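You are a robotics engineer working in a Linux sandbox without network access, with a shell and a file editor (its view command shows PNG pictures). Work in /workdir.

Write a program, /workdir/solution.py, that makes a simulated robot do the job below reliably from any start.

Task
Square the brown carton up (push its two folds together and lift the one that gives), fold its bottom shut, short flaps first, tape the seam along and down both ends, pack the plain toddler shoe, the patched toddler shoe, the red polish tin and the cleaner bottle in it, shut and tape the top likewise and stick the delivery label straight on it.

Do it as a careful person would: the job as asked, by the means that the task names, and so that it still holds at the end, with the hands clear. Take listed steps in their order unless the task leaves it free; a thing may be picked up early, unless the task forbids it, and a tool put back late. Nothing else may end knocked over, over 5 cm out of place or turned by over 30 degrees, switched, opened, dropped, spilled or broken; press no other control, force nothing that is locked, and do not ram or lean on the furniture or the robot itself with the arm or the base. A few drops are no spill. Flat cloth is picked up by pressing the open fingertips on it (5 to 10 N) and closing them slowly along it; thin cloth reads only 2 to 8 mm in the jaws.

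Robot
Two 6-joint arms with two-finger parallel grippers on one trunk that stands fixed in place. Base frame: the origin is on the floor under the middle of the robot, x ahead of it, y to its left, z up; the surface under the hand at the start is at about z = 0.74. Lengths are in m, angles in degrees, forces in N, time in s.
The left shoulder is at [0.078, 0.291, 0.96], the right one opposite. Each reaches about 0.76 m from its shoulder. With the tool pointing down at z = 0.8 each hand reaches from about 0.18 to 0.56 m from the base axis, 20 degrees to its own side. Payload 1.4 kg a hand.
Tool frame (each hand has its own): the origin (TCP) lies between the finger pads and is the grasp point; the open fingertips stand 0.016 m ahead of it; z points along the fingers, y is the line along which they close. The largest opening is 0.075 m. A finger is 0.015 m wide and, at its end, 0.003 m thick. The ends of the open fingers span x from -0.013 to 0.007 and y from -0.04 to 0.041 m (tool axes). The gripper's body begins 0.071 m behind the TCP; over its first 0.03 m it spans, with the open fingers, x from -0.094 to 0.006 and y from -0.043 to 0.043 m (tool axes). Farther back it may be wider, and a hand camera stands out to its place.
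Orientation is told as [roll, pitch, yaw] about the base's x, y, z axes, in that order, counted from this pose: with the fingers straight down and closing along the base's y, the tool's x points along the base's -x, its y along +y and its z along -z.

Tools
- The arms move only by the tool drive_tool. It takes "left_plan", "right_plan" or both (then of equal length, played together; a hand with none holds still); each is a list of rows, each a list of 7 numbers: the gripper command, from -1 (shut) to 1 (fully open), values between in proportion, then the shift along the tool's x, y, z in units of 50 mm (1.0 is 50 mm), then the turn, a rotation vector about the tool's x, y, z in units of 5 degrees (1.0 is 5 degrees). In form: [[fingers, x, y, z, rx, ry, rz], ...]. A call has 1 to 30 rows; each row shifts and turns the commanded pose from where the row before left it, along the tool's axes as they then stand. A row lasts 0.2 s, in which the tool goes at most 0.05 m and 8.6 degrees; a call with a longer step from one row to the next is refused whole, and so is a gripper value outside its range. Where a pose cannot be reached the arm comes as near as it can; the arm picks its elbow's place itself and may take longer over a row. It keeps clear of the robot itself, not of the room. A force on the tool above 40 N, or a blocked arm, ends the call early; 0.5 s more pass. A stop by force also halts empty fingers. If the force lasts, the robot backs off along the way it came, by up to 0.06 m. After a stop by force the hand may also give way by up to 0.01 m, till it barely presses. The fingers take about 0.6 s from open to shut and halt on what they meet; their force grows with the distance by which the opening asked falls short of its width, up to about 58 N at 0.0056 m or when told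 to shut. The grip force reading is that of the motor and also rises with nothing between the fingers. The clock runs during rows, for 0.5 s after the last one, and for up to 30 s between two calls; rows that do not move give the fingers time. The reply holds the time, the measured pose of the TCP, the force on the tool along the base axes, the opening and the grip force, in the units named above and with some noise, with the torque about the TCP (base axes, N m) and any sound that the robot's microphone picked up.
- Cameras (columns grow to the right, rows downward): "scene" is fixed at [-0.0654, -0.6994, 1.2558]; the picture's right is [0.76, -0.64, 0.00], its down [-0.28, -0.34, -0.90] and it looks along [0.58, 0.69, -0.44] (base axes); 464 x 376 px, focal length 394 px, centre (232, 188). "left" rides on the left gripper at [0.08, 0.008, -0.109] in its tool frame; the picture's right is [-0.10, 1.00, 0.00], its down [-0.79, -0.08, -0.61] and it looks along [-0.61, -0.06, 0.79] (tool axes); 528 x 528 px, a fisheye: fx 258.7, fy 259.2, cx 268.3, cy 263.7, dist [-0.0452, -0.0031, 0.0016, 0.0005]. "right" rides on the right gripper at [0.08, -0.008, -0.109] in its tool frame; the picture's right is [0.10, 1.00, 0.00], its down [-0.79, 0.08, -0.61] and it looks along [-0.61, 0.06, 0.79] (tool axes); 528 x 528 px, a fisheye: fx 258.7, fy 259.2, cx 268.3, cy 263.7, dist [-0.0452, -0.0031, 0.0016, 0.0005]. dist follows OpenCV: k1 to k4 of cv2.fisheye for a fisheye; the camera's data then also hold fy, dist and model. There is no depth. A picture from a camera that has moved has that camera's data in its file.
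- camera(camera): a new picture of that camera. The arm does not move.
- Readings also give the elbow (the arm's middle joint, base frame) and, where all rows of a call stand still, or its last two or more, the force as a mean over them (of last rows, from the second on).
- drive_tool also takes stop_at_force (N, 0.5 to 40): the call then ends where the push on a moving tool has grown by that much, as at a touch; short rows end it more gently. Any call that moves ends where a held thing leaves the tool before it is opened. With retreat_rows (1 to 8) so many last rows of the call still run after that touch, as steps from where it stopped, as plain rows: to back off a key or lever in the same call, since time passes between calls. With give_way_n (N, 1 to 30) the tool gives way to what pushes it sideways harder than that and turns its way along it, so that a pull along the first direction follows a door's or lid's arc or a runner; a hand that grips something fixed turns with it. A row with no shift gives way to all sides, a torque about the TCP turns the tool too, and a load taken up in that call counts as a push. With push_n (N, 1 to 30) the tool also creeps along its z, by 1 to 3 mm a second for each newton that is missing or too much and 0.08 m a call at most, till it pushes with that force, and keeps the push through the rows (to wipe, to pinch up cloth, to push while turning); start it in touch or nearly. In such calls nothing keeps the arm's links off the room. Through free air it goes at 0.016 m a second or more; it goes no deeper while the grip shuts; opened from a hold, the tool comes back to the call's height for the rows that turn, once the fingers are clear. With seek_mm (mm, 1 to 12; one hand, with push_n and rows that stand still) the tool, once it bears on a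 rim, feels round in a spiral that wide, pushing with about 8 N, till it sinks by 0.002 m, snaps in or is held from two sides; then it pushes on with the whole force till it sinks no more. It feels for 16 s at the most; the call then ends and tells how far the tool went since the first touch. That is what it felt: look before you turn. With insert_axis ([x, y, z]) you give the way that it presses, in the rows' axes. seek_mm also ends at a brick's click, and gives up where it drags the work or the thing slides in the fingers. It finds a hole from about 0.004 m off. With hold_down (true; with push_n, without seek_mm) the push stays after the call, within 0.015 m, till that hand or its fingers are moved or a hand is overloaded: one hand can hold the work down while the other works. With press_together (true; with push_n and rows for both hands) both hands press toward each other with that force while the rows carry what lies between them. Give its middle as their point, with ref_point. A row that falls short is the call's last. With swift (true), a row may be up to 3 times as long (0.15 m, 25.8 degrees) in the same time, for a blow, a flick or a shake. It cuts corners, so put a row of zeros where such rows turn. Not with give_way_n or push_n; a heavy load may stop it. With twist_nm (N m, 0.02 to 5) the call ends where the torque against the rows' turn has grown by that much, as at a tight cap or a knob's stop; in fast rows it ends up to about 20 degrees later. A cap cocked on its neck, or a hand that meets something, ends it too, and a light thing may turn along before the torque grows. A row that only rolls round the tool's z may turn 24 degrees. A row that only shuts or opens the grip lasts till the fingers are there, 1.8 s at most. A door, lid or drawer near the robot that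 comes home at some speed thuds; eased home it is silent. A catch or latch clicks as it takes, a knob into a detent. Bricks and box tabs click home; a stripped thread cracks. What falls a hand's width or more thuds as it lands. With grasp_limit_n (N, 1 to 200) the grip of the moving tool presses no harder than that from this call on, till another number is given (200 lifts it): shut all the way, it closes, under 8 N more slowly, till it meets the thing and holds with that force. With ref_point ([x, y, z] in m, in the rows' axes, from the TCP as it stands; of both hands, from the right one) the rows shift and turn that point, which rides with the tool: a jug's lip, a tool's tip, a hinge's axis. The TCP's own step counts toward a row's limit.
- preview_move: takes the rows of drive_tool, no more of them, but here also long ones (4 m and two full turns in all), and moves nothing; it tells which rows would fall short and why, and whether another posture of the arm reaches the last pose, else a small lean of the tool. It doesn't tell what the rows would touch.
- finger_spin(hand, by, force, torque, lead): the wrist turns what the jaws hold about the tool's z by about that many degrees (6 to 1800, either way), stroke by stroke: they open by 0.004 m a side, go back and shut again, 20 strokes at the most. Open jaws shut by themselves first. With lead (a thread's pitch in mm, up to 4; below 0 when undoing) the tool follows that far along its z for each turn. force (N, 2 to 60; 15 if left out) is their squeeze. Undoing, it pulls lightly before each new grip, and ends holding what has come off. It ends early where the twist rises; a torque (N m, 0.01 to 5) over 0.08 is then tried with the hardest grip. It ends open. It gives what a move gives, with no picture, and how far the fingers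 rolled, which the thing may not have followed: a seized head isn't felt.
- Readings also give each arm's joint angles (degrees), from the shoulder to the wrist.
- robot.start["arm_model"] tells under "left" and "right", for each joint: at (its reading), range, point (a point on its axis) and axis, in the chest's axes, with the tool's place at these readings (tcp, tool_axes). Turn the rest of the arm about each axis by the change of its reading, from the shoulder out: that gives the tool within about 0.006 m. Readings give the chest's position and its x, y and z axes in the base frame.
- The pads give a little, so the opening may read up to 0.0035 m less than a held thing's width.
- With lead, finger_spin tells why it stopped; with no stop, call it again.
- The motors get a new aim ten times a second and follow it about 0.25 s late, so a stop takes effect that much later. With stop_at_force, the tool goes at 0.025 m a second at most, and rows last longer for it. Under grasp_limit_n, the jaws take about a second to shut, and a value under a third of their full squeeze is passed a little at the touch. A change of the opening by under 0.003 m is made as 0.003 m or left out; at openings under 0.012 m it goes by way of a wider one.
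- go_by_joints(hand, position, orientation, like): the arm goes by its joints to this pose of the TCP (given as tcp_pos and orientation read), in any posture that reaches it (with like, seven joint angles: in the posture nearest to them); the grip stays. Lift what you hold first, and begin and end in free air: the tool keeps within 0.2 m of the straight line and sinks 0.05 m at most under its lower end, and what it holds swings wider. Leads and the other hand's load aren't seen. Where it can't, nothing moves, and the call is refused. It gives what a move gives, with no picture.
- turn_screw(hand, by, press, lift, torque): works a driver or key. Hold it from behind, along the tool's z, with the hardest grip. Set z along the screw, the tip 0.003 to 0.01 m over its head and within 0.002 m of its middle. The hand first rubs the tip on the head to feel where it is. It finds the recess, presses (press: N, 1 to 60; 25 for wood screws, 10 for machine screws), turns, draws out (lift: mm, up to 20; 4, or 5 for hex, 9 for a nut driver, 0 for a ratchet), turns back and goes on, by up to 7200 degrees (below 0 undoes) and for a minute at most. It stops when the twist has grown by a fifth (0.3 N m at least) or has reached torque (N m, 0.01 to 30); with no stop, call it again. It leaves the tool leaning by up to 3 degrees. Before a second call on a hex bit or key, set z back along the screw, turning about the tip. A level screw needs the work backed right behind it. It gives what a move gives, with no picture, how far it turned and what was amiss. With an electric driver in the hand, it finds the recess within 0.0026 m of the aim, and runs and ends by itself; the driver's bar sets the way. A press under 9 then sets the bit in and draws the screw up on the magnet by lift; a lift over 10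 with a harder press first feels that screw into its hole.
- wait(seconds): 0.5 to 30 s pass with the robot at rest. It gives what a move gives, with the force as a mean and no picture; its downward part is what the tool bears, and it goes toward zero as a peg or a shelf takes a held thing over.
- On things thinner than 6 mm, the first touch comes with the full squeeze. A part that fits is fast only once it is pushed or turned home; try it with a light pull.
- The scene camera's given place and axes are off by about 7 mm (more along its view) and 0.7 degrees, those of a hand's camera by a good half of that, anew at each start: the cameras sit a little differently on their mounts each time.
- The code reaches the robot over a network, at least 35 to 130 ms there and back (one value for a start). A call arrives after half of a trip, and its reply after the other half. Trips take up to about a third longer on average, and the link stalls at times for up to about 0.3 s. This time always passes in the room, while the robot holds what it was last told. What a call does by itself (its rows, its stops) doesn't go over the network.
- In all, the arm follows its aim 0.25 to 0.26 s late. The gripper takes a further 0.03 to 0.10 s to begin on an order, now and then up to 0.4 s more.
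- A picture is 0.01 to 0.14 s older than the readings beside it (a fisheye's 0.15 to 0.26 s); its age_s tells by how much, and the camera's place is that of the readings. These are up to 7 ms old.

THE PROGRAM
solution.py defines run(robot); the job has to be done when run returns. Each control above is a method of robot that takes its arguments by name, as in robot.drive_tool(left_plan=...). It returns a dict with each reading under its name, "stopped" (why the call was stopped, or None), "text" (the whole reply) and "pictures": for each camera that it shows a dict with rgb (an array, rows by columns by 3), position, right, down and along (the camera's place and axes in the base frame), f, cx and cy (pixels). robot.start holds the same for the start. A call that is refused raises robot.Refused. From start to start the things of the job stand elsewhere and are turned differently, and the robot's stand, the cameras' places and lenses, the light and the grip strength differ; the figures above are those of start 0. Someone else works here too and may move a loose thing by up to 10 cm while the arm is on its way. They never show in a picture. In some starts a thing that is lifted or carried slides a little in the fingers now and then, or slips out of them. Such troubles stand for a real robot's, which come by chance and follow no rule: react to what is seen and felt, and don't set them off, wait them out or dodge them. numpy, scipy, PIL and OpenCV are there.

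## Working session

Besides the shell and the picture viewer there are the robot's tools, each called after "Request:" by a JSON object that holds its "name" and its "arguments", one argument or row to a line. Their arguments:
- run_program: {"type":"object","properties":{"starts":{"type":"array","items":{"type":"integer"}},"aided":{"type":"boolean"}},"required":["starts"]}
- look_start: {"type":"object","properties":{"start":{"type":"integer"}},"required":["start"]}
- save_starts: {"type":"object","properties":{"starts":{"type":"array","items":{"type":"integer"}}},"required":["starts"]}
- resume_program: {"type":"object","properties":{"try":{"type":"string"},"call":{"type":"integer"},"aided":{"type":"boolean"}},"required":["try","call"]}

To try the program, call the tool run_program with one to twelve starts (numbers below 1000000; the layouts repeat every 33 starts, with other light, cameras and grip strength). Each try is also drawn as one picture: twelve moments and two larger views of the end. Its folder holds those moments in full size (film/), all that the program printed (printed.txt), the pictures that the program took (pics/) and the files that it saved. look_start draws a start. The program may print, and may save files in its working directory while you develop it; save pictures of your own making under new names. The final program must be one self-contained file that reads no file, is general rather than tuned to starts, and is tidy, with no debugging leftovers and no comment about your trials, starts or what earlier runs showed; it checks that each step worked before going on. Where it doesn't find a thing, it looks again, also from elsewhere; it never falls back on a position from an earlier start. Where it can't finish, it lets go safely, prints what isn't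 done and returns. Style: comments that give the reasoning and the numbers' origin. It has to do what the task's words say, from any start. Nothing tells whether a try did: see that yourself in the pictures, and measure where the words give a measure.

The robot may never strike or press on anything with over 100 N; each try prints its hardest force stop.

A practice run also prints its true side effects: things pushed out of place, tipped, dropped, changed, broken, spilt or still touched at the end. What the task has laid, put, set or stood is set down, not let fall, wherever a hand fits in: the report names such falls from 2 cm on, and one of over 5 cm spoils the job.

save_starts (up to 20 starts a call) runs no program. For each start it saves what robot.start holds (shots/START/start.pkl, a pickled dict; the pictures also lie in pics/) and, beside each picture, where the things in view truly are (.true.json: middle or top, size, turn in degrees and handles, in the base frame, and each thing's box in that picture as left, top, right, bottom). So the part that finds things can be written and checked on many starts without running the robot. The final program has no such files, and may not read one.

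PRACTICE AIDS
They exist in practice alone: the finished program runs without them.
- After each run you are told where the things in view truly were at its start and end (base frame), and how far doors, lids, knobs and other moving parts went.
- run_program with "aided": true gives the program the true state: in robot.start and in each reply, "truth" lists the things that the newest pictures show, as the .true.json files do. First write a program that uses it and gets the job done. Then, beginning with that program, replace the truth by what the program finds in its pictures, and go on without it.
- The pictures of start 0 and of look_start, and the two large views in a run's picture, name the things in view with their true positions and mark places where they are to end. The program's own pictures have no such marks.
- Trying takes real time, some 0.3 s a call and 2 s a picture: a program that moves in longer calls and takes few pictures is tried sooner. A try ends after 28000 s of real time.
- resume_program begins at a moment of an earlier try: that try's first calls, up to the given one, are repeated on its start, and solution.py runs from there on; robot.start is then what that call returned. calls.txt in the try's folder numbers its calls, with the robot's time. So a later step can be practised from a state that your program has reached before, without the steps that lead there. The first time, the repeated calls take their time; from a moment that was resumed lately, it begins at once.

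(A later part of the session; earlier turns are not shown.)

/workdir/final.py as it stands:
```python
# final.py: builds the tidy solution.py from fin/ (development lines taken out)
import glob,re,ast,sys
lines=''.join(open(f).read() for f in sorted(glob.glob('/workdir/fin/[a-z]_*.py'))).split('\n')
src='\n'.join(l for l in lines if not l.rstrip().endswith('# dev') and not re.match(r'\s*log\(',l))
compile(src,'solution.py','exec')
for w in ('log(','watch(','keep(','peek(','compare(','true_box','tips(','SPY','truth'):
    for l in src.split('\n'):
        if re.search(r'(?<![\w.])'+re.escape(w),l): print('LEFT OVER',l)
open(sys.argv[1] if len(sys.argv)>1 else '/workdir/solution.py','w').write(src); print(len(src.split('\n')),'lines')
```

Request:
{"name": "resume_program", "arguments": {
  "try": "152_start396",
  "call": 413,
  "aided": true
}}

```text
start 396: the program ran to its end; ended at 1456 s after 432 calls; force stops 0; side effects: none; picture: runs/153_start396/film.png
truly, at the start (base frame, m): plain toddler shoe middle [0.385, 0.166, 0.761], turned -88.0 degrees; brown carton inside top [0.426, -0.129, 0.828], turned -95.0 degrees; patched toddler shoe middle [0.385, 0.074, 0.761], turned -91.0 degrees; red polish tin middle [0.431, 0.267, 0.752], turned 167.0 degrees; cleaner bottle middle [0.687, 0.007, 0.784], turned 69.0 degrees; delivery label middle [0.565, 0.185, 0.815], turned -90.0 degrees; brown carton left bottom flap middle [0.384, -0.089, 0.749], turned to 0.0 degrees (shut 90.0, open 0.0); brown carton front bottom flap middle [0.377, -0.124, 0.742], turned to 0.0 degrees (shut 90.0, open 0.0); brown carton back bottom flap middle [0.361, -0.293, 0.752], turned to 0.0 degrees (shut 90.0, open 0.0); brown carton left wall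 middle [0.479, -0.098, 0.749], turned to 2.0 degrees (shut 90.0, open 0.0); brown carton right bottom flap middle [0.362, -0.328, 0.745], turned to -0.0 degrees (shut 90.0, open 0.0); label feeder middle [0.591, 0.185, 0.777], turned -90.0 degrees; brown carton back wall middle [0.459, -0.302, 0.752], turned to 178.0 degrees (shut 90.0, open 0.0); brown carton right wall middle [0.456, -0.338, 0.745], turned to 2.0 degrees (shut 90.0, open 0.0); brown carton left top flap middle [0.573, -0.107, 0.749], turned to 0.0 degrees (shut 90.0, open 0.0); brown carton front top flap middle [0.574, -0.143, 0.742], turned to 0.0 degrees (shut 90.0, open 0.0)
truly, at the end (base frame, m): brown carton middle [0.496, -0.05, 0.797], turned -48.0 degrees; delivery label middle [0.399, -0.133, 0.855], turned -137.0 degrees; brown carton back top flap middle [0.395, -0.133, 0.853], turned to 90.2 degrees (shut 90.0, open 0.0); brown carton right top flap middle [0.484, -0.163, 0.849], turned to 90.5 degrees (shut 90.0, open 0.0); brown carton back wall middle [0.364, -0.162, 0.797], turned to 87.9 degrees (shut 90.0, open 0.0); brown carton right wall middle [0.512, -0.196, 0.797], turned to 92.1 degrees (shut 90.0, open 0.0); brown carton front top flap middle [0.464, -0.079, 0.853], turned to 90.2 degrees (shut 90.0, open 0.0); brown carton left top flap middle [0.376, -0.049, 0.849], turned to 90.0 degrees (shut 90.0, open 0.0)
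truly, parts that move: brown carton left bottom flap turns from 90 (shut) to 0 (open) degrees: 0 at the start, 0 to 153.7 on the way, 89.9 at the end; brown carton front bottom flap turns from 90 (shut) to 0 (open) degrees: 0 at the start, -1.8 to 90.3 on the way, 90 at the end; brown carton back bottom flap turns from 90 (shut) to 0 (open) degrees: 0 at the start, -10.9 to 90.3 on the way, 90 at the end; brown carton left wall turns from 90 (shut) to 0 (open) degrees: 2 at the start, 2 to 135 on the way, 92.1 at the end; brown carton right bottom flap turns from 90 (shut) to 0 (open) degrees: -0 at the start, -0 to 145.9 on the way, 89.8 at the end; brown carton back wall turns from 90 (shut) to 0 (open) degrees: 178 at the start, 45 to 178 on the way, 87.9 at the end; brown carton right wall turns from 90 (shut) to 0 (open) degrees: 2 at the start, 2 to 135 on the way, 92.1 at the end; brown carton left top flap turns from 90 (shut) to 0 (open) degrees: 0 at the start, 0 to 146.1 on the way, 90 at the end
```

```bash
cd /workdir && grep -v '^#' runs/153_start396/log.txt | cut -c1-200 | tail -70; cat runs/153_start396/printed.txt | tail
```

```text
   watch [32. 29.] [496, -54, 797] y-49 t90
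   watch [53. 55.] [496, -54, 797] y-49 t90
   watch [94. 95.] [496, -54, 797] y-49 t90
   watch [116. 119.] [496, -54, 797] y-49 t90
   watch [140. 143.] [496, -54, 797] y-49 t90
   watch [145. 150.] [496, -54, 797] y-49 t90
   watch [73. 74.] [496, -54, 797] y-49 t90
   carton 0.424 -0.110 132 off -5 -2 1 shear -2 q0.98
== 20 set it straight again  call 675 t1155 cpu15
== 21 have the tape gun ready again  call 675 t1155 cpu15
== 22 fold the long top flaps  call 675 t1155 cpu15
   long margins {'left': [39, 42, 46], 'right': [33, 38, 40]}
   angles 10 [10.  8.] [-1. -4.  1.] [ 1.  1. -1.] L[1, -77, 177] R[-1, 80, 179] box [-2, -5] y0.2 t90
   angles 16 [14. 12.] [-3. -5.  1.] [ 0. -1. -0.] L[2, -72, 177] R[0, 75, 175] box [-1, -5] y0.2 t90
   angles 22 [17. 18.] [-3. -1.  1.] [-1. -3.  3.] L[0, -70, 175] R[1, 69, 172] box [-1, -5] y0.2 t90
   angles 28 [21. 25.] [-2.  4.  1.] [-2. -5.  4.] L[-2, -65, 172] R[1, 62, 171] box [-1, -5] y0.2 t90
   angles 35 [32. 32.] [-1.  6.  1.] [-2. -7.  5.] L[-1, -55, 168] R[1, 55, 168] box [-1, -5] y0.2 t90
   angles 43 [40. 42.] [0. 9. 1.] [-3. -9.  6.] L[-1, -48, 164] R[1, 46, 162] box [-1, -5] y0.2 t90
   angles 52 [48. 51.] [ 0. 11. -2.] [ -3. -10.   7.] L[0, -40, 159] R[1, 40, 155] box [-2, -5] y0.2 t90
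   angles 63 [61. 63.] [ 0.  9. -3.] [ -5. -10.   6.] L[1, -31, 148] R[0, 32, 144] box [-1, -5] y0.2 t90
   angles 76 [77. 78.] [-0.  2. -1.] [-11.  -8.   6.] L[9, -21, 131] R[-7, 27, 129] box [-1, -5] y0.2 t90
   angles 90 [92. 87.] [-3.  1.  0.] [-1.  4. -5.] L[18, -22, 115] R[-29, 17, 121] box [-4, -7] y0.2 t90
   carton 0.426 -0.110 132 shear -2 q0.96
== 23 tape the top  call 714 t1195 cpu15
   search gun 0.318 -0.700 14 off -7 -2 -1 q0.79 
   best grip the gun  0.83
   search gun 0.318 -0.699 14 off -7 -1 -1 q0.83 
   gun in hand [0.  4.5] q0.89
   R [-132, -50] (102, 2.5) -> [-131, 1, -49] {} 
   R [-131, -50] (102, 7) -> [-128, 1, -48] {'rip': 1} gunf -12 -9 roller -6 wall [-5, -92] y180
   R [-131, -24] (102, 7, -1) -> [-127, 0, -24] {'rip': 2} 
   R [-131, -18] (102, 5.5, -1) -> [-129, -1, -16] {'rip': 3} 
   R [-131, -13] (102, 5.5, -1) -> [-129, 0, -11] {'rip': 3} 
   R [-131, -8] (102, 5.5, -1) -> [-129, -1, -6] {'rip': 3} 
   R [-131, -3] (102, 5.5, -1) -> [-128, -1, -1] {'rip': 3} 
   R [-131, 2] (102, 5.5, -1) -> [-123, -1, 8] {'rip': 4} 
   R [-131, 7] (102, 5.5, -1) -> [-87, 12, 14] {'rip': 4} 
   R [-86, 14] (92, 1, 9) -> [-77, 6, 11] {'rip': 6} gunf -11 -8 roller -2 wall [-5, -92] y180
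wall [-5, -92, 57] y180 t90
   R [88, 11] (48, 1, 8) -> [91, 0, 8] {'rip': 14} gunf -11 -9 roller -7 wall [-5, -92] y180
   R [98, 8] (45, 1, 7) -> [101, 0, 8] {'rip': 14} 
   R [103, 8] (45, 1, 7) -> [106, -1, 8] {'rip': 15} 
   R [108, 8] (45, 1, 7) -> [110, 0, 8] {'rip': 15} 
   R [113, 8] (45, 1, 7) -> [116, 0, 8] {'rip': 15} 
   R [118, 8] (45, 1, 7) -> [124, -1, 8] {'rip': 15} 
   R [123, 8] (45, 1, 7) -> [140, 5, -9] {'rip': 15} 
   R [140, -18] (37,) -> [142, -3, -17] {'rip': 15} 
   R [140, -18] (36, -2.5) -> [137, -2, -15] {'rip': 15} 
   R [137, -18] (35, -3) -> [137, -1, -15] {'rip': 15} 
   R [137, -18] (35, -7) -> [134, -1, -14] {'rip': 16} gunf -10 -9 roller -9 wall [-5, -92] y180
   R [137, -54] (35, -7, 1) -> [134, 0, -51] {'rip': 17} 
   R [137, -54] (54, -5) -> [136, -2, -48] {'rip': 17, 'snap': 1} 
   R [174, -49] (50,) -> [176, -1, -47] {'rip': 17, 'snap': 1} 
   tape 4 11 {'rip': 17, 'snap': 1} True wall [-5, -92, 57] y180 t90
== 24 put the tape gun down  call 768 t1302 cpu17
== 25 stick the label on  call 775 t1321 cpu18
   carton 0.426 -0.108 133 shear -2 q1.00
   search label 0.561 0.179 -1 off -4 -6 -1 q0.74 
   best reach the label (22, 0, 1) 1
   search label 0.556 0.181 -1 off -9 -4 -1 q1.02 
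   see label [-0.     0.006  1.   ] q0.69
== 26 see that the label lies straight  call 820 t1422 cpu19
   see label [-0.003 -0.001 -0.75 ] q0.78
   label label [-0.  7. -1.] turn 0 tilt 0
== 27 put the tape gun back  call 824 t1425 cpu19
   search gun 0.318 -0.700 14 off -5 -2 -1 q0.80 
   best carry the gun  1
   search gun 0.314 -0.702 16 off -9 -4 1 q0.96 
   search gun 0.375 -0.579 10 off -5 -3 0 q0.73 
== 28 take the hands away  call 844 t1453 cpu20
```

View /workdir/runs/153_start396/film.png

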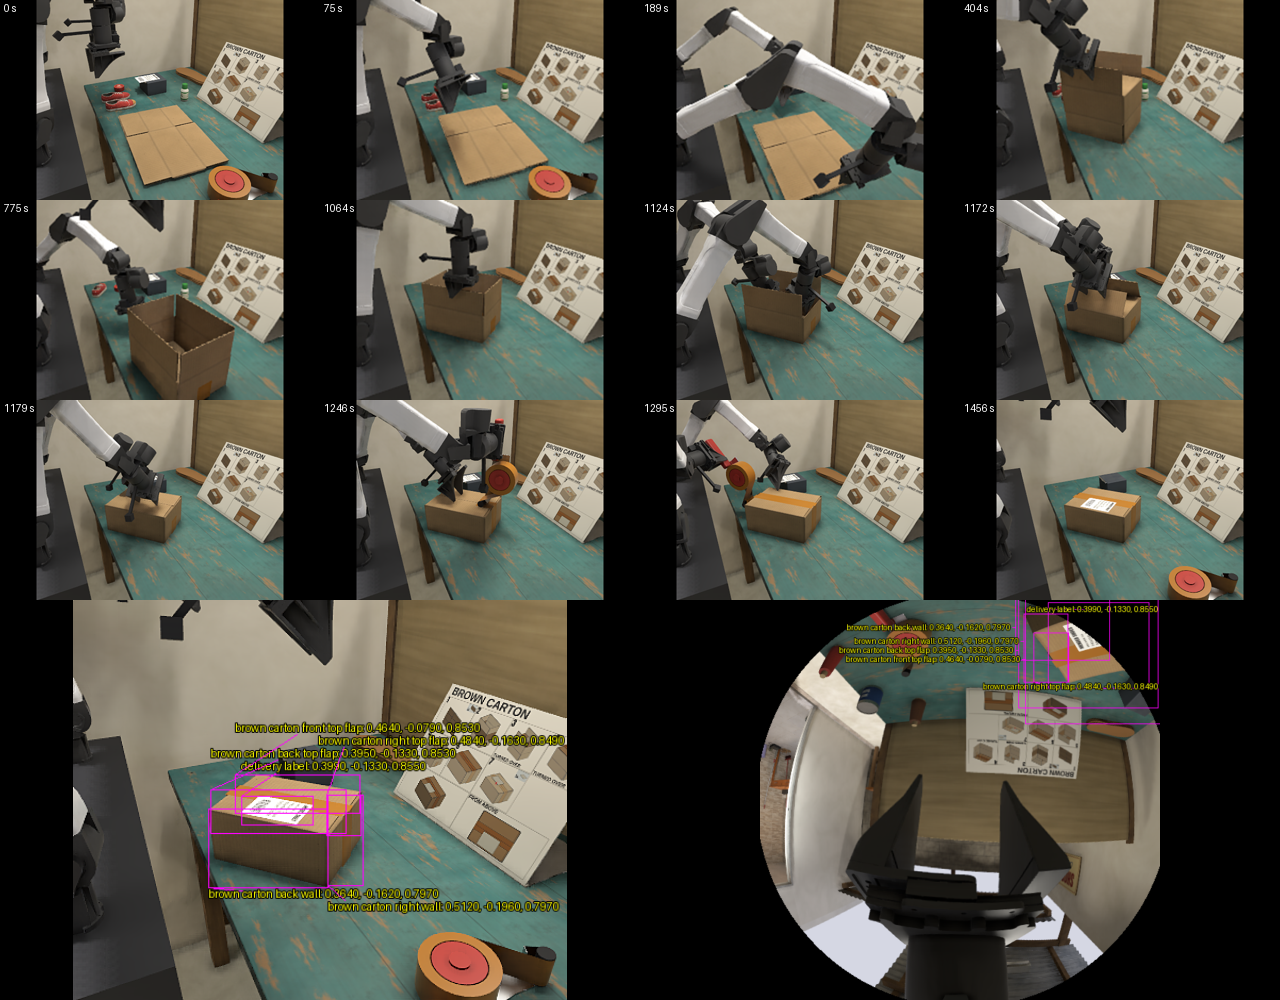

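```bash
cd /workdir && grep -v '^#' runs/153_start396/log.txt | cut -c1-200 | head -60; ls runs/153_start396
```

```text
== 14 pack the plain shoe  call 413 t712 cpu1
   search plain shoe 0.438 -0.099 39 off -2 -1 -1 q0.65 
   best reach the near flap 0 3.14
   carton 0.408 -0.394 97 off -8 -6 -2 shear -2 q0.95
   search plain shoe 0.436 -0.102 37 off -4 -4 -3 q0.59 
   best carry the plain shoe  1
   search plain shoe 0.433 -0.103 38 off -7 -5 -2 q0.64 
   carton 0.408 -0.393 98 off -8 -5 -2 shear -2 q0.96
   search plain shoe 0.423 -0.060 46 off -4 -3 -1 q0.49 
   best grip the plain shoe  1
   search plain shoe 0.424 -0.056 47 off -3 1 -0 q0.48 
   packed plain shoe [ 33. -61.  28.] turn -0 tilt 0
   seen plain shoe q0.56
== 15 pack the patched shoe  call 481 t822 cpu6
   search patched shoe 0.327 0.289 57 off -3 -4 -3 q0.50 
   best carry the patched shoe  1
   search patched shoe 0.327 0.293 58 off -3 0 -2 q0.52 
   carton 0.408 -0.393 98 off -8 -5 -1 shear -2 q0.97
   search patched shoe 0.418 -0.062 48 off -5 -4 -1 q0.52 
   best grip the patched shoe  1
   search patched shoe 0.420 -0.061 47 off -3 -3 -2 q0.47 
   packed patched shoe [36. 44. 28.] turn 8 tilt 0
   seen patched shoe q0.49
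== 16 pack the tin  call 526 t896 cpu8
   search tin 0.428 0.263 0 off -3 -4 0 q0.85 
   best carry the tin  1
   search tin 0.428 0.265 0 off -3 -2 0 q0.81 
   carton 0.408 -0.394 97 off -8 -6 -2 shear -2 q0.97
   search tin 0.397 -0.061 33 off -6 -3 0 q0.93 
   best grip the tin  1
   search tin 0.397 -0.061 33 off -6 -3 0 q0.86 
   packed tin [-66. -13.  20.] turn 62 tilt 0
   seen tin q0.70
== 17 pack the bottle  call 571 t972 cpu9
   search bottle 0.681 0.001 0 off -6 -6 0 q0.57 
   best carry the bottle  1
   search bottle 0.685 -0.000 0 off -2 -7 0 q0.53 
   carton 0.408 -0.394 97 off -8 -5 -2 shear -2 q0.96
   search bottle 0.418 -0.062 -45 off -8 -4 0 q0.83 
   best grip the bottle  1
   search bottle 0.418 -0.059 -45 off -8 -1 0 q1.08 
   packed bottle [ 1. -9. 48.] turn -35 tilt 1
   seen bottle q0.99
== 18 bring the carton between the hands  call 616 t1051 cpu13
   best reach the near flap 0 2.97
   carton 0.422 -0.110 131 off -4 0 0 shear -2 q1.02
== 19 fold the short top flaps  call 632 t1075 cpu14
   best reach the long flaps (0, 30) 1.94
   best reach the long flaps (0, 0) 1.64
   watch spread [495, -54, 797] y-48 t90
   carton 0.422 -0.110 132 off -6 -1 0 shear -2 q1.00
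   best reach the short flaps 0 1.76
   best reach the short flaps 30 1.48
   watch [18. 14.] [496, -54, 797] y-49 t90
   watch [32. 29.] [496, -54, 797] y-49 t90
   watch [53. 55.] [496, -54, 797] y-49 t90
   watch [94. 95.] [496, -54, 797] y-49 t90
   watch [116. 119.] [496, -54, 797] y-49 t90
   watch [140. 143.] [496, -54, 797] y-49 t90
   watch [145. 150.] [496, -54, 797] y-49 t90
calls.txt
film
film.png
fit_419_plain_shoe.pkl
fit_435_carton.pkl
fit_440_plain_shoe.pkl
fit_445_plain_shoe.pkl
fit_461_carton.pkl
fit_464_plain_shoe.pkl
fit_469_plain_shoe.pkl
fit_481_packed_plain_shoe.pkl
fit_485_patched_shoe.pkl
fit_490_patched_shoe.pkl
fit_506_carton.pkl
fit_509_patched_shoe.pkl
fit_514_patched_shoe.pkl
fit_526_packed_patched_shoe.pkl
fit_530_tin.pkl
fit_535_tin.pkl
fit_551_carton.pkl
fit_554_tin.pkl
fit_559_tin.pkl
fit_571_packed_tin.pkl
fit_575_bottle.pkl
fit_580_bottle.pkl
fit_596_carton.pkl
fit_599_bottle.pkl
fit_604_bottle.pkl
fit_616_packed_bottle.pkl
fit_632_carton.pkl
fit_646_carton.pkl
fit_675_carton.pkl
fit_714_carton.pkl
fit_717_gun.pkl
fit_722_gun.pkl
fit_730_held_gun.pkl
fit_781_carton.pkl
fit_785_label.pkl
fit_789_label.pkl
fit_801_held_label.pkl
fit_823_held_label.pkl
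fit_827_gun.pkl
fit_832_gun.pkl
fit_844_gun.pkl
log.txt
pics
printed.txt
solution.py
states.pkl
```

```bash
cd /workdir && python3 final.py && python3 unused.py solution.py && wc -l solution.py && cp solution.py final_154.py && grep -n "dev\b\|log(\|open(\|truth\|pickle" solution.py | head; python3 -c "import ast;ast.parse(open('/workdir/solution.py').read());print('ok')"
```

```text
LEFT OVER     """log(red / green) and log(blue / green) of each pixel: they hardly change with light and shade."""
2513 lines
unused top ['run']
attrs never read set()
longest line 161
2512 solution.py
555:    """log(red / green) and log(blue / green) of each pixel: they hardly change with light and shade."""
556:    rgb = np.log(cv2.GaussianBlur(picture.rgb.astype(np.float32), (0, 0), 0.7) + 2)
ok
```

Request:
{"name": "run_program", "arguments": {
  "starts": [429,430,431,432,433,434,435,436,437,438,439,440],
  "aided": false
}}

```text
start 429: the program ran to its end; ended at 1304 s after 704 calls; force stops 0; side effects: none; picture: runs/154_start429/film.png
truly, at the start (base frame, m): plain toddler shoe middle [0.385, 0.166, 0.761], turned -88.0 degrees; brown carton inside top [0.426, -0.129, 0.828], turned -95.0 degrees; patched toddler shoe middle [0.385, 0.074, 0.761], turned -91.0 degrees; red polish tin middle [0.431, 0.267, 0.752], turned 167.0 degrees; cleaner bottle middle [0.687, 0.007, 0.784], turned 69.0 degrees; delivery label middle [0.565, 0.185, 0.815], turned -90.0 degrees; brown carton front bottom flap middle [0.377, -0.124, 0.742], turned to 0.0 degrees (shut 90.0, open 0.0); brown carton left bottom flap middle [0.384, -0.089, 0.749], turned to 0.0 degrees (shut 90.0, open 0.0); brown carton back bottom flap middle [0.361, -0.293, 0.752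], turned to 0.0 degrees (shut 90.0, open 0.0); brown carton left wall middle [0.479, -0.098, 0.749], turned to 2.0 degrees (shut 90.0, open 0.0); brown carton right bottom flap middle [0.362, -0.328, 0.745], turned to -0.0 degrees (shut 90.0, open 0.0); brown carton back wall middle [0.459, -0.302, 0.752], turned to 178.0 degrees (shut 90.0, open 0.0); brown carton right wall middle [0.456, -0.338, 0.745], turned to 2.0 degrees (shut 90.0, open 0.0); brown carton left top flap middle [0.573, -0.107, 0.749], turned to 0.0 degrees (shut 90.0, open 0.0); label feeder middle [0.591, 0.185, 0.777], turned -90.0 degrees; brown carton front top flap middle [0.574, -0.143, 0.742], turned to 0.0 degrees (shut 90.0, open 0.0)
truly, at the end (base frame, m): brown carton middle [0.496, -0.045, 0.797], turned -47.0 degrees; delivery label middle [0.397, -0.129, 0.855], turned -138.0 degrees; brown carton back top flap middle [0.396, -0.128, 0.853], turned to 90.3 degrees (shut 90.0, open 0.0); brown carton right top flap middle [0.484, -0.158, 0.847], turned to 92.6 degrees (shut 90.0, open 0.0); brown carton back wall middle [0.364, -0.157, 0.797], turned to 87.9 degrees (shut 90.0, open 0.0); brown carton right wall middle [0.512, -0.191, 0.797], turned to 92.1 degrees (shut 90.0, open 0.0); brown carton front top flap middle [0.464, -0.074, 0.853], turned to 90.2 degrees (shut 90.0, open 0.0)
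truly, parts that move: brown carton front bottom flap turns from 90 (shut) to 0 (open) degrees: 0 at the start, -1.8 to 90.3 on the way, 90 at the end; brown carton left bottom flap turns from 90 (shut) to 0 (open) degrees: 0 at the start, 0 to 151.6 on the way, 89.7 at the end; brown carton back bottom flap turns from 90 (shut) to 0 (open) degrees: 0 at the start, -10.5 to 90.3 on the way, 90 at the end; brown carton left wall turns from 90 (shut) to 0 (open) degrees: 2 at the start, 2 to 135 on the way, 92.1 at the end; brown carton right bottom flap turns from 90 (shut) to 0 (open) degrees: -0 at the start, -0 to 149.7 on the way, 89.7 at the end; brown carton back wall turns from 90 (shut) to 0 (open) degrees: 178 at the start, 45 to 178 on the way, 87.9 at the end; brown carton right wall turns from 90 (shut) to 0 (open) degrees: 2 at the start, 2 to 135 on the way, 92.1 at the end; brown carton left top flap turns from 90 (shut) to 0 (open) degrees: 0 at the start, 0 to 145.8 on the way, 90 at the end

start 430: the program ran to its end; ended at 1313 s after 695 calls; force stops 0; side effects: none; picture: runs/154_start430/film.png
truly, at the start (base frame, m): brown carton middle [0.38, -0.159, 0.742], turned -76.0 degrees; plain toddler shoe middle [0.426, 0.163, 0.761], turned 142.0 degrees; brown carton inside top [0.331, -0.171, 0.828], turned -76.0 degrees; patched toddler shoe middle [0.385, 0.024, 0.761], turned -91.0 degrees; red polish tin middle [0.555, 0.003, 0.752], turned -89.0 degrees; cleaner bottle middle [0.65, -0.037, 0.784], turned 3.0 degrees; delivery label middle [0.641, 0.077, 0.815], turned -86.0 degrees; brown carton left bottom flap middle [0.279, -0.147, 0.749], turned to 0.0 degrees (shut 90.0, open 0.0); brown carton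 left wall middle [0.371, -0.125, 0.749], turned to 2.0 degrees (shut 90.0, open 0.0); brown carton front bottom flap middle [0.284, -0.183, 0.742], turned to 0.0 degrees (shut 90.0, open 0.0); brown carton left top flap middle [0.463, -0.102, 0.749], turned to 0.0 degrees (shut 90.0, open 0.0); brown carton front top flap middle [0.476, -0.135, 0.742], turned to 0.0 degrees (shut 90.0, open 0.0); brown carton back bottom flap middle [0.324, -0.347, 0.752], turned to 0.0 degrees (shut 90.0, open 0.0); brown carton back wall middle [0.42, -0.324, 0.752], turned to 178.0 degrees (shut 90.0, open 0.0); brown carton right bottom flap middle [0.337, -0.381, 0.745], turned to -0.0 degrees (shut 90.0, open 0.0); brown carton right wall middle [0.429, -0.358, 0.745], turned to 2.0 degrees (shut 90.0, open 0.0)
truly, at the end (base frame, m): brown carton middle [0.487, -0.051, 0.797], turned -48.0 degrees; delivery label middle [0.384, -0.132, 0.855], turned -137.0 degrees; brown carton back top flap middle [0.386, -0.134, 0.853], turned to 90.3 degrees (shut 90.0, open 0.0); brown carton right top flap middle [0.474, -0.164, 0.847], turned to 92.6 degrees (shut 90.0, open 0.0); brown carton back wall middle [0.354, -0.162, 0.797], turned to 87.9 degrees (shut 90.0, open 0.0); brown carton right wall middle [0.502, -0.198, 0.797], turned to 92.1 degrees (shut 90.0, open 0.0); brown carton front top flap middle [0.455, -0.08, 0.853], turned to 90.2 degrees (shut 90.0, open 0.0); brown carton left top flap middle [0.367, -0.049, 0.849], turned to 90.0 degrees (shut 90.0, open 0.0)
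truly, parts that move: brown carton left bottom flap turns from 90 (shut) to 0 (open) degrees: 0 at the start, 0 to 152.8 on the way, 89.7 at the end; brown carton left wall turns from 90 (shut) to 0 (open) degrees: 2 at the start, 2 to 135 on the way, 92.1 at the end; brown carton front bottom flap turns from 90 (shut) to 0 (open) degrees: 0 at the start, -2.3 to 90.3 on the way, 90 at the end; brown carton left top flap turns from 90 (shut) to 0 (open) degrees: 0 at the start, 0 to 145.6 on the way, 90 at the end; brown carton front top flap turns from 90 (shut) to 0 (open) degrees: 0 at the start, -10.8 to 90.3 on the way, 90.2 at the end; brown carton back bottom flap turns from 90 (shut) to 0 (open) degrees: 0 at the start, -10.2 to 90.3 on the way, 90 at the end; brown carton back wall turns from 90 (shut) to 0 (open) degrees: 178 at the start, 45 to 178 on the way, 87.9 at the end; brown carton right bottom flap turns from 90 (shut) to 0 (open) degrees: -0 at the start, -0 to 148.9 on the way, 89.7 at the end

start 431: the program ran to its end; ended at 1285 s after 676 calls; force stops 0; side effects: none; picture: runs/154_start431/film.png
truly, at the start (base frame, m): plain toddler shoe middle [0.325, 0.277, 0.761], turned -1.0 degrees; brown carton inside top [0.385, 0.001, 0.828], turned -95.0 degrees; patched toddler shoe middle [0.461, 0.176, 0.761], turned 80.0 degrees; red polish tin middle [0.455, 0.342, 0.752], turned -77.0 degrees; cleaner bottle middle [0.639, 0.179, 0.784], turned -138.0 degrees; delivery label middle [0.572, 0.301, 0.815], turned -76.0 degrees; brown carton front bottom flap middle [0.336, 0.005, 0.742], turned to 0.0 degrees (shut 90.0, open 0.0); brown carton left bottom flap middle [0.343, 0.04, 0.749], turned to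 0.0 degrees (shut 90.0, open 0.0); brown carton back bottom flap middle [0.32, -0.164, 0.752], turned to 0.0 degrees (shut 90.0, open 0.0); brown carton right bottom flap middle [0.32, -0.199, 0.745], turned to -0.0 degrees (shut 90.0, open 0.0); brown carton left wall middle [0.438, 0.031, 0.749], turned to 2.0 degrees (shut 90.0, open 0.0); brown carton back wall middle [0.418, -0.173, 0.752], turned to 178.0 degrees (shut 90.0, open 0.0); brown carton right wall middle [0.415, -0.208, 0.745], turned to 2.0 degrees (shut 90.0, open 0.0); label feeder middle [0.597, 0.307, 0.777], turned -76.0 degrees; brown carton left top flap middle [0.532, 0.022, 0.749], turned to 0.0 degrees (shut 90.0, open 0.0); brown carton front top flap middle [0.533, -0.014, 0.742], turned to 0.0 degrees (shut 90.0, open 0.0)
truly, at the end (base frame, m): brown carton middle [0.494, -0.06, 0.797], turned -49.0 degrees; delivery label middle [0.394, -0.141, 0.855], turned -139.0 degrees; brown carton back top flap middle [0.392, -0.14, 0.853], turned to 90.3 degrees (shut 90.0, open 0.0); brown carton right top flap middle [0.479, -0.173, 0.848], turned to 91.5 degrees (shut 90.0, open 0.0); brown carton back wall middle [0.359, -0.169, 0.797], turned to 87.9 degrees (shut 90.0, open 0.0); brown carton front top flap middle [0.462, -0.088, 0.853], turned to 90.2 degrees (shut 90.0, open 0.0); brown carton right wall middle [0.506, -0.206, 0.797], turned to 92.1 degrees (shut 90.0, open 0.0)
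truly, parts that move: brown carton front bottom flap turns from 90 (shut) to 0 (open) degrees: 0 at the start, -2.2 to 90.3 on the way, 90 at the end; brown carton left bottom flap turns from 90 (shut) to 0 (open) degrees: 0 at the start, 0 to 154.5 on the way, 89.7 at the end; brown carton back bottom flap turns from 90 (shut) to 0 (open) degrees: 0 at the start, -10.2 to 90.3 on the way, 90 at the end; brown carton right bottom flap turns from 90 (shut) to 0 (open) degrees: -0 at the start, -0 to 145 on the way, 89.7 at the end; brown carton left wall turns from 90 (shut) to 0 (open) degrees: 2 at the start, 2 to 135 on the way, 92.1 at the end; brown carton back wall turns from 90 (shut) to 0 (open) degrees: 178 at the start, 45 to 178 on the way, 87.9 at the end; brown carton right wall turns from 90 (shut) to 0 (open) degrees: 2 at the start, 2 to 135 on the way, 92.1 at the end; brown carton left top flap turns from 90 (shut) to 0 (open) degrees: 0 at the start, 0 to 146.2 on the way, 90 at the end

start 432: the program ran to its end; ended at 1423 s after 789 calls; force stops 1, the hardest at 40 N; side effects: none; picture: runs/154_start432/film.png
truly, at the start (base frame, m): brown carton middle [0.362, -0.032, 0.742], turned -62.0 degrees; plain toddler shoe middle [0.4, 0.362, 0.761], turned 168.0 degrees; brown carton inside top [0.318, -0.054, 0.828], turned -62.0 degrees; patched toddler shoe middle [0.335, 0.174, 0.761], turned -91.0 degrees; red polish tin middle [0.54, 0.156, 0.752], turned -107.0 degrees; cleaner bottle middle [0.636, 0.057, 0.784], turned 96.0 degrees; delivery label middle [0.498, 0.285, 0.815], turned -96.0 degrees; brown carton left bottom flap middle [0.262, -0.044, 0.749], turned to 0.0 degrees (shut 90.0, open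 0.0); brown carton front bottom flap middle [0.275, -0.077, 0.742], turned to 0.0 degrees (shut 90.0, open 0.0); brown carton left wall middle [0.346, 0.0, 0.749], turned to 2.0 degrees (shut 90.0, open 0.0); brown carton left top flap middle [0.43, 0.044, 0.749], turned to 0.0 degrees (shut 90.0, open 0.0); brown carton front top flap middle [0.45, 0.014, 0.742], turned to 0.0 degrees (shut 90.0, open 0.0); brown carton back bottom flap middle [0.353, -0.228, 0.752], turned to 0.0 degrees (shut 90.0, open 0.0); brown carton back wall middle [0.441, -0.182, 0.752], turned to 178.0 degrees (shut 90.0, open 0.0); label feeder middle [0.523, 0.282, 0.777], turned -96.0 degrees; brown carton right bottom flap middle [0.373, -0.257, 0.745], turned to -0.0 degrees (shut 90.0, open 0.0)
truly, at the end (base frame, m): brown carton middle [0.489, -0.062, 0.797], turned -49.0 degrees; delivery label middle [0.388, -0.141, 0.855], turned -139.0 degrees; brown carton back top flap middle [0.386, -0.142, 0.853], turned to 90.2 degrees (shut 90.0, open 0.0); brown carton right top flap middle [0.474, -0.174, 0.848], turned to 91.6 degrees (shut 90.0, open 0.0); brown carton back wall middle [0.354, -0.17, 0.797], turned to 87.9 degrees (shut 90.0, open 0.0); label feeder middle [0.523, 0.282, 0.777], turned -96.0 degrees; brown carton front top flap middle [0.456, -0.09, 0.853], turned to 90.2 degrees (shut 90.0, open 0.0); brown carton right wall middle [0.501, -0.208, 0.797], turned to 92.1 degrees (shut 90.0, open 0.0)
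truly, parts that move: brown carton left bottom flap turns from 90 (shut) to 0 (open) degrees: 0 at the start, 0 to 155.7 on the way, 89.7 at the end; brown carton front bottom flap turns from 90 (shut) to 0 (open) degrees: 0 at the start, -1.9 to 90.3 on the way, 90 at the end; brown carton left wall turns from 90 (shut) to 0 (open) degrees: 2 at the start, 2 to 135 on the way, 92.1 at the end; brown carton left top flap turns from 90 (shut) to 0 (open) degrees: 0 at the start, 0 to 145 on the way, 90 at the end; brown carton front top flap turns from 90 (shut) to 0 (open) degrees: 0 at the start, -10.5 to 90.3 on the way, 90.2 at the end; brown carton back bottom flap turns from 90 (shut) to 0 (open) degrees: 0 at the start, -9.9 to 90.3 on the way, 90 at the end; brown carton back wall turns from 90 (shut) to 0 (open) degrees: 178 at the start, 45 to 178 on the way, 87.9 at the end; brown carton right bottom flap turns from 90 (shut) to 0 (open) degrees: -0 at the start, -0 to 146 on the way, 89.7 at the end
Trying to pack the plain shoe: a move was stopped: stopped in row 4 (right hand): the held thing left the tool; the commanded pose is now the measured one
Trying to pack the patched shoe: a move was stopped: stopped in row 8 (right hand): the held thing left the tool; the commanded pose is now the measured one

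start 433: the program ran to its end; ended at 1404 s after 768 calls; force stops 0; side effects: none; picture: runs/154_start433/film.png
truly, at the start (base frame, m): plain toddler shoe middle [0.284, 0.267, 0.761], turned -91.0 degrees; brown carton inside top [0.377, -0.007, 0.828], turned -112.0 degrees; patched toddler shoe middle [0.301, 0.184, 0.761], turned -95.0 degrees; red polish tin middle [0.274, 0.373, 0.752], turned -22.0 degrees; cleaner bottle middle [0.575, 0.108, 0.784], turned 23.0 degrees; delivery label middle [0.451, 0.276, 0.815], turned -104.0 degrees; label feeder middle [0.477, 0.27, 0.777], turned -104.0 degrees; red tape gun middle [0.465, -0.473, 0.769], turned 19.0 degrees; brown carton right wall middle [0.348, -0.216, 0.745], turned to 2.0 degrees (shut 90.0, open 0.0); brown carton right top flap middle [0.436, -0.251, 0.745], turned to -0.0 degrees (shut 90.0, open 0.0); brown carton back wall middle [0.361, -0.183, 0.752], turned to 178.0 degrees (shut 90.0, open 0.0); brown carton right bottom flap middle [0.259, -0.181, 0.745], turned to -0.0 degrees (shut 90.0, open 0.0); brown carton back top flap middle [0.452, -0.22, 0.752], turned to 0.0 degrees (shut 90.0, open 0.0); brown carton left bottom flap middle [0.348, 0.042, 0.749], turned to 0.0 degrees (shut 90.0, open 0.0); cone of thread middle [0.375, -0.66, 0.796], turned -90.0 degrees; brown carton back bottom flap middle [0.269, -0.147, 0.752], turned to 0.0 degrees (shut 90.0, open 0.0)
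truly, at the end (base frame, m): brown carton middle [0.49, -0.059, 0.797], turned -49.0 degrees; delivery label middle [0.386, -0.137, 0.855], turned -139.0 degrees; brown carton back top flap middle [0.387, -0.139, 0.853], turned to 90.2 degrees (shut 90.0, open 0.0); brown carton right top flap middle [0.474, -0.172, 0.847], turned to 92.7 degrees (shut 90.0, open 0.0); label feeder middle [0.477, 0.27, 0.777], turned -104.0 degrees; brown carton back wall middle [0.354, -0.167, 0.797], turned to 87.9 degrees (shut 90.0, open 0.0); brown carton front top flap middle [0.457, -0.087, 0.853], turned to 90.2 degrees (shut 90.0, open 0.0); brown carton right wall middle [0.501, -0.205, 0.797], turned to 92.1 degrees (shut 90.0, open 0.0); red tape gun middle [0.469, -0.472, 0.769], turned 20.0 degrees; brown carton left top flap middle [0.369, -0.054, 0.849], turned to 90.0 degrees (shut 90.0, open 0.0)
truly, parts that move: brown carton right wall turns from 90 (shut) to 0 (open) degrees: 2 at the start, 2 to 135 on the way, 92.1 at the end; brown carton right top flap turns from 90 (shut) to 0 (open) degrees: -0 at the start, -0 to 152 on the way, 92.7 at the end; brown carton back wall turns from 90 (shut) to 0 (open) degrees: 178 at the start, 45 to 178 on the way, 87.9 at the end; brown carton right bottom flap turns from 90 (shut) to 0 (open) degrees: -0 at the start, -0 to 147.6 on the way, 89.7 at the end; brown carton back top flap turns from 90 (shut) to 0 (open) degrees: 0 at the start, -9.2 to 90.3 on the way, 90.2 at the end; brown carton left bottom flap turns from 90 (shut) to 0 (open) degrees: 0 at the start, 0 to 158.4 on the way, 89.7 at the end; brown carton back bottom flap turns from 90 (shut) to 0 (open) degrees: 0 at the start, -9.9 to 90.3 on the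 way, 90 at the end; brown carton front bottom flap turns from 90 (shut) to 0 (open) degrees: 0 at the start, -2.2 to 90.3 on the way, 90 at the end
Trying to tape the top: a move was stopped: stopped in row 4 (right hand): the held thing left the tool; the commanded pose is now the measured one

start 434: the program ran to its end; ended at 1544 s after 837 calls; force stops 1, the hardest at 40 N; side effects: none; picture: runs/154_start434/film.png
truly, at the start (base frame, m): brown carton middle [0.316, -0.095, 0.742], turned -75.0 degrees; plain toddler shoe middle [0.241, 0.279, 0.761], turned 169.0 degrees; brown carton inside top [0.268, -0.108, 0.828], turned -75.0 degrees; patched toddler shoe middle [0.339, 0.152, 0.761], turned -87.0 degrees; red polish tin middle [0.491, 0.035, 0.752], turned 109.0 degrees; cleaner bottle middle [0.351, 0.262, 0.784], turned -148.0 degrees; delivery label middle [0.508, 0.217, 0.815], turned -92.0 degrees; brown carton left wall middle [0.307, -0.061, 0.749], turned to 2.0 degrees (shut 90.0, open 0.0); brown carton left bottom flap middle [0.215, -0.086, 0.749], turned to 0.0 degrees (shut 90.0, open 0.0); brown carton front bottom flap middle [0.221, -0.121, 0.742], turned to 0.0 degrees (shut 90.0, open 0.0); brown carton left top flap middle [0.399, -0.036, 0.749], turned to 0.0 degrees (shut 90.0, open 0.0); brown carton front top flap middle [0.412, -0.069, 0.742], turned to 0.0 degrees (shut 90.0, open 0.0); label feeder middle [0.534, 0.216, 0.777], turned -92.0 degrees; brown carton back wall middle [0.361, -0.259, 0.752], turned to 178.0 degrees (shut 90.0, open 0.0); brown carton back bottom flap middle [0.266, -0.285, 0.752], turned to 0.0 degrees (shut 90.0, open 0.0); brown carton back top flap middle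 [0.456, -0.233, 0.752], turned to 0.0 degrees (shut 90.0, open 0.0)
truly, at the end (base frame, m): brown carton middle [0.498, -0.053, 0.797], turned -48.0 degrees; delivery label middle [0.396, -0.135, 0.855], turned -139.0 degrees; brown carton back top flap middle [0.398, -0.136, 0.853], turned to 90.2 degrees (shut 90.0, open 0.0); brown carton right top flap middle [0.486, -0.166, 0.848], turned to 92.0 degrees (shut 90.0, open 0.0); brown carton back wall middle [0.366, -0.165, 0.797], turned to 87.9 degrees (shut 90.0, open 0.0); brown carton right wall middle [0.514, -0.199, 0.797], turned to 92.1 degrees (shut 90.0, open 0.0); brown carton front top flap middle [0.467, -0.082, 0.853], turned to 90.2 degrees (shut 90.0, open 0.0); label feeder middle [0.534, 0.216, 0.777], turned -92.0 degrees; red tape gun middle [0.443, -0.504, 0.769], turned -1.0 degrees
truly, parts that move: brown carton left wall turns from 90 (shut) to 0 (open) degrees: 2 at the start, 2 to 135 on the way, 92.1 at the end; brown carton left bottom flap turns from 90 (shut) to 0 (open) degrees: 0 at the start, 0 to 155.1 on the way, 89.7 at the end; brown carton front bottom flap turns from 90 (shut) to 0 (open) degrees: 0 at the start, -2.2 to 90.3 on the way, 90 at the end; brown carton left top flap turns from 90 (shut) to 0 (open) degrees: 0 at the start, 0 to 144.7 on the way, 90 at the end; brown carton front top flap turns from 90 (shut) to 0 (open) degrees: 0 at the start, -10.9 to 90.3 on the way, 90.2 at the end; brown carton back wall turns from 90 (shut) to 0 (open) degrees: 178 at the start, 45 to 178 on the way, 87.9 at the end; brown carton back bottom flap turns from 90 (shut) to 0 (open) degrees: 0 at the start, -10.7 to 90.3 on the way, 90 at the end; brown carton back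 top flap turns from 90 (shut) to 0 (open) degrees: 0 at the start, -9.7 to 90.3 on the way, 90.2 at the end
Trying to tape the bottom: a move was stopped: stopped in row 6 (right hand): the held thing left the tool; the commanded pose is now the measured one
Trying to pack the plain shoe: a move was stopped: stopped in row 5 (left hand): the held thing left the tool; the commanded pose is now the measured one

start 435: the program ran to its end; ended at 1289 s after 674 calls; force stops 0; side effects: none; picture: runs/154_start435/film.png
truly, at the start (base frame, m): plain toddler shoe middle [0.451, 0.235, 0.761], turned 72.0 degrees; brown carton inside top [0.457, -0.183, 0.828], turned -72.0 degrees; patched toddler shoe middle [0.362, 0.033, 0.761], turned -75.0 degrees; red polish tin middle [0.523, 0.02, 0.752], turned -91.0 degrees; cleaner bottle middle [0.708, -0.068, 0.784], turned 15.0 degrees; delivery label middle [0.665, 0.073, 0.815], turned -100.0 degrees; brown carton left bottom flap middle [0.403, -0.164, 0.749], turned to 0.0 degrees (shut 90.0, open 0.0); brown carton front bottom flap middle [0.41, -0.198, 0.742], turned to 0.0 degrees (shut 90.0, open 0.0); brown carton left wall middle [0.493, -0.135, 0.749], turned to 2.0 degrees (shut 90.0, open 0.0); brown carton back bottom flap middle [0.461, -0.36, 0.752], turned to 0.0 degrees (shut 90.0, open 0.0); brown carton left top flap middle [0.584, -0.106, 0.749], turned to 0.0 degrees (shut 90.0, open 0.0); brown carton front top flap middle [0.598, -0.138, 0.742], turned to 0.0 degrees (shut 90.0, open 0.0); brown carton right bottom flap middle [0.476, -0.392, 0.745], turned to -0.0 degrees (shut 90.0, open 0.0); brown carton back wall middle [0.555, -0.33, 0.752], turned to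 178.0 degrees (shut 90.0, open 0.0)
truly, at the end (base frame, m): brown carton middle [0.487, -0.061, 0.797], turned -49.0 degrees; delivery label middle [0.383, -0.142, 0.855], turned -140.0 degrees; brown carton back top flap middle [0.385, -0.141, 0.853], turned to 90.2 degrees (shut 90.0, open 0.0); brown carton right top flap middle [0.472, -0.173, 0.849], turned to 90.3 degrees (shut 90.0, open 0.0); brown carton back wall middle [0.352, -0.169, 0.797], turned to 87.9 degrees (shut 90.0, open 0.0); brown carton right wall middle [0.499, -0.207, 0.797], turned to 92.1 degrees (shut 90.0, open 0.0); brown carton front top flap middle [0.455, -0.089, 0.853], turned to 90.2 degrees (shut 90.0, open 0.0); brown carton left top flap middle [0.367, -0.057, 0.849], turned to 90.0 degrees (shut 90.0, open 0.0)
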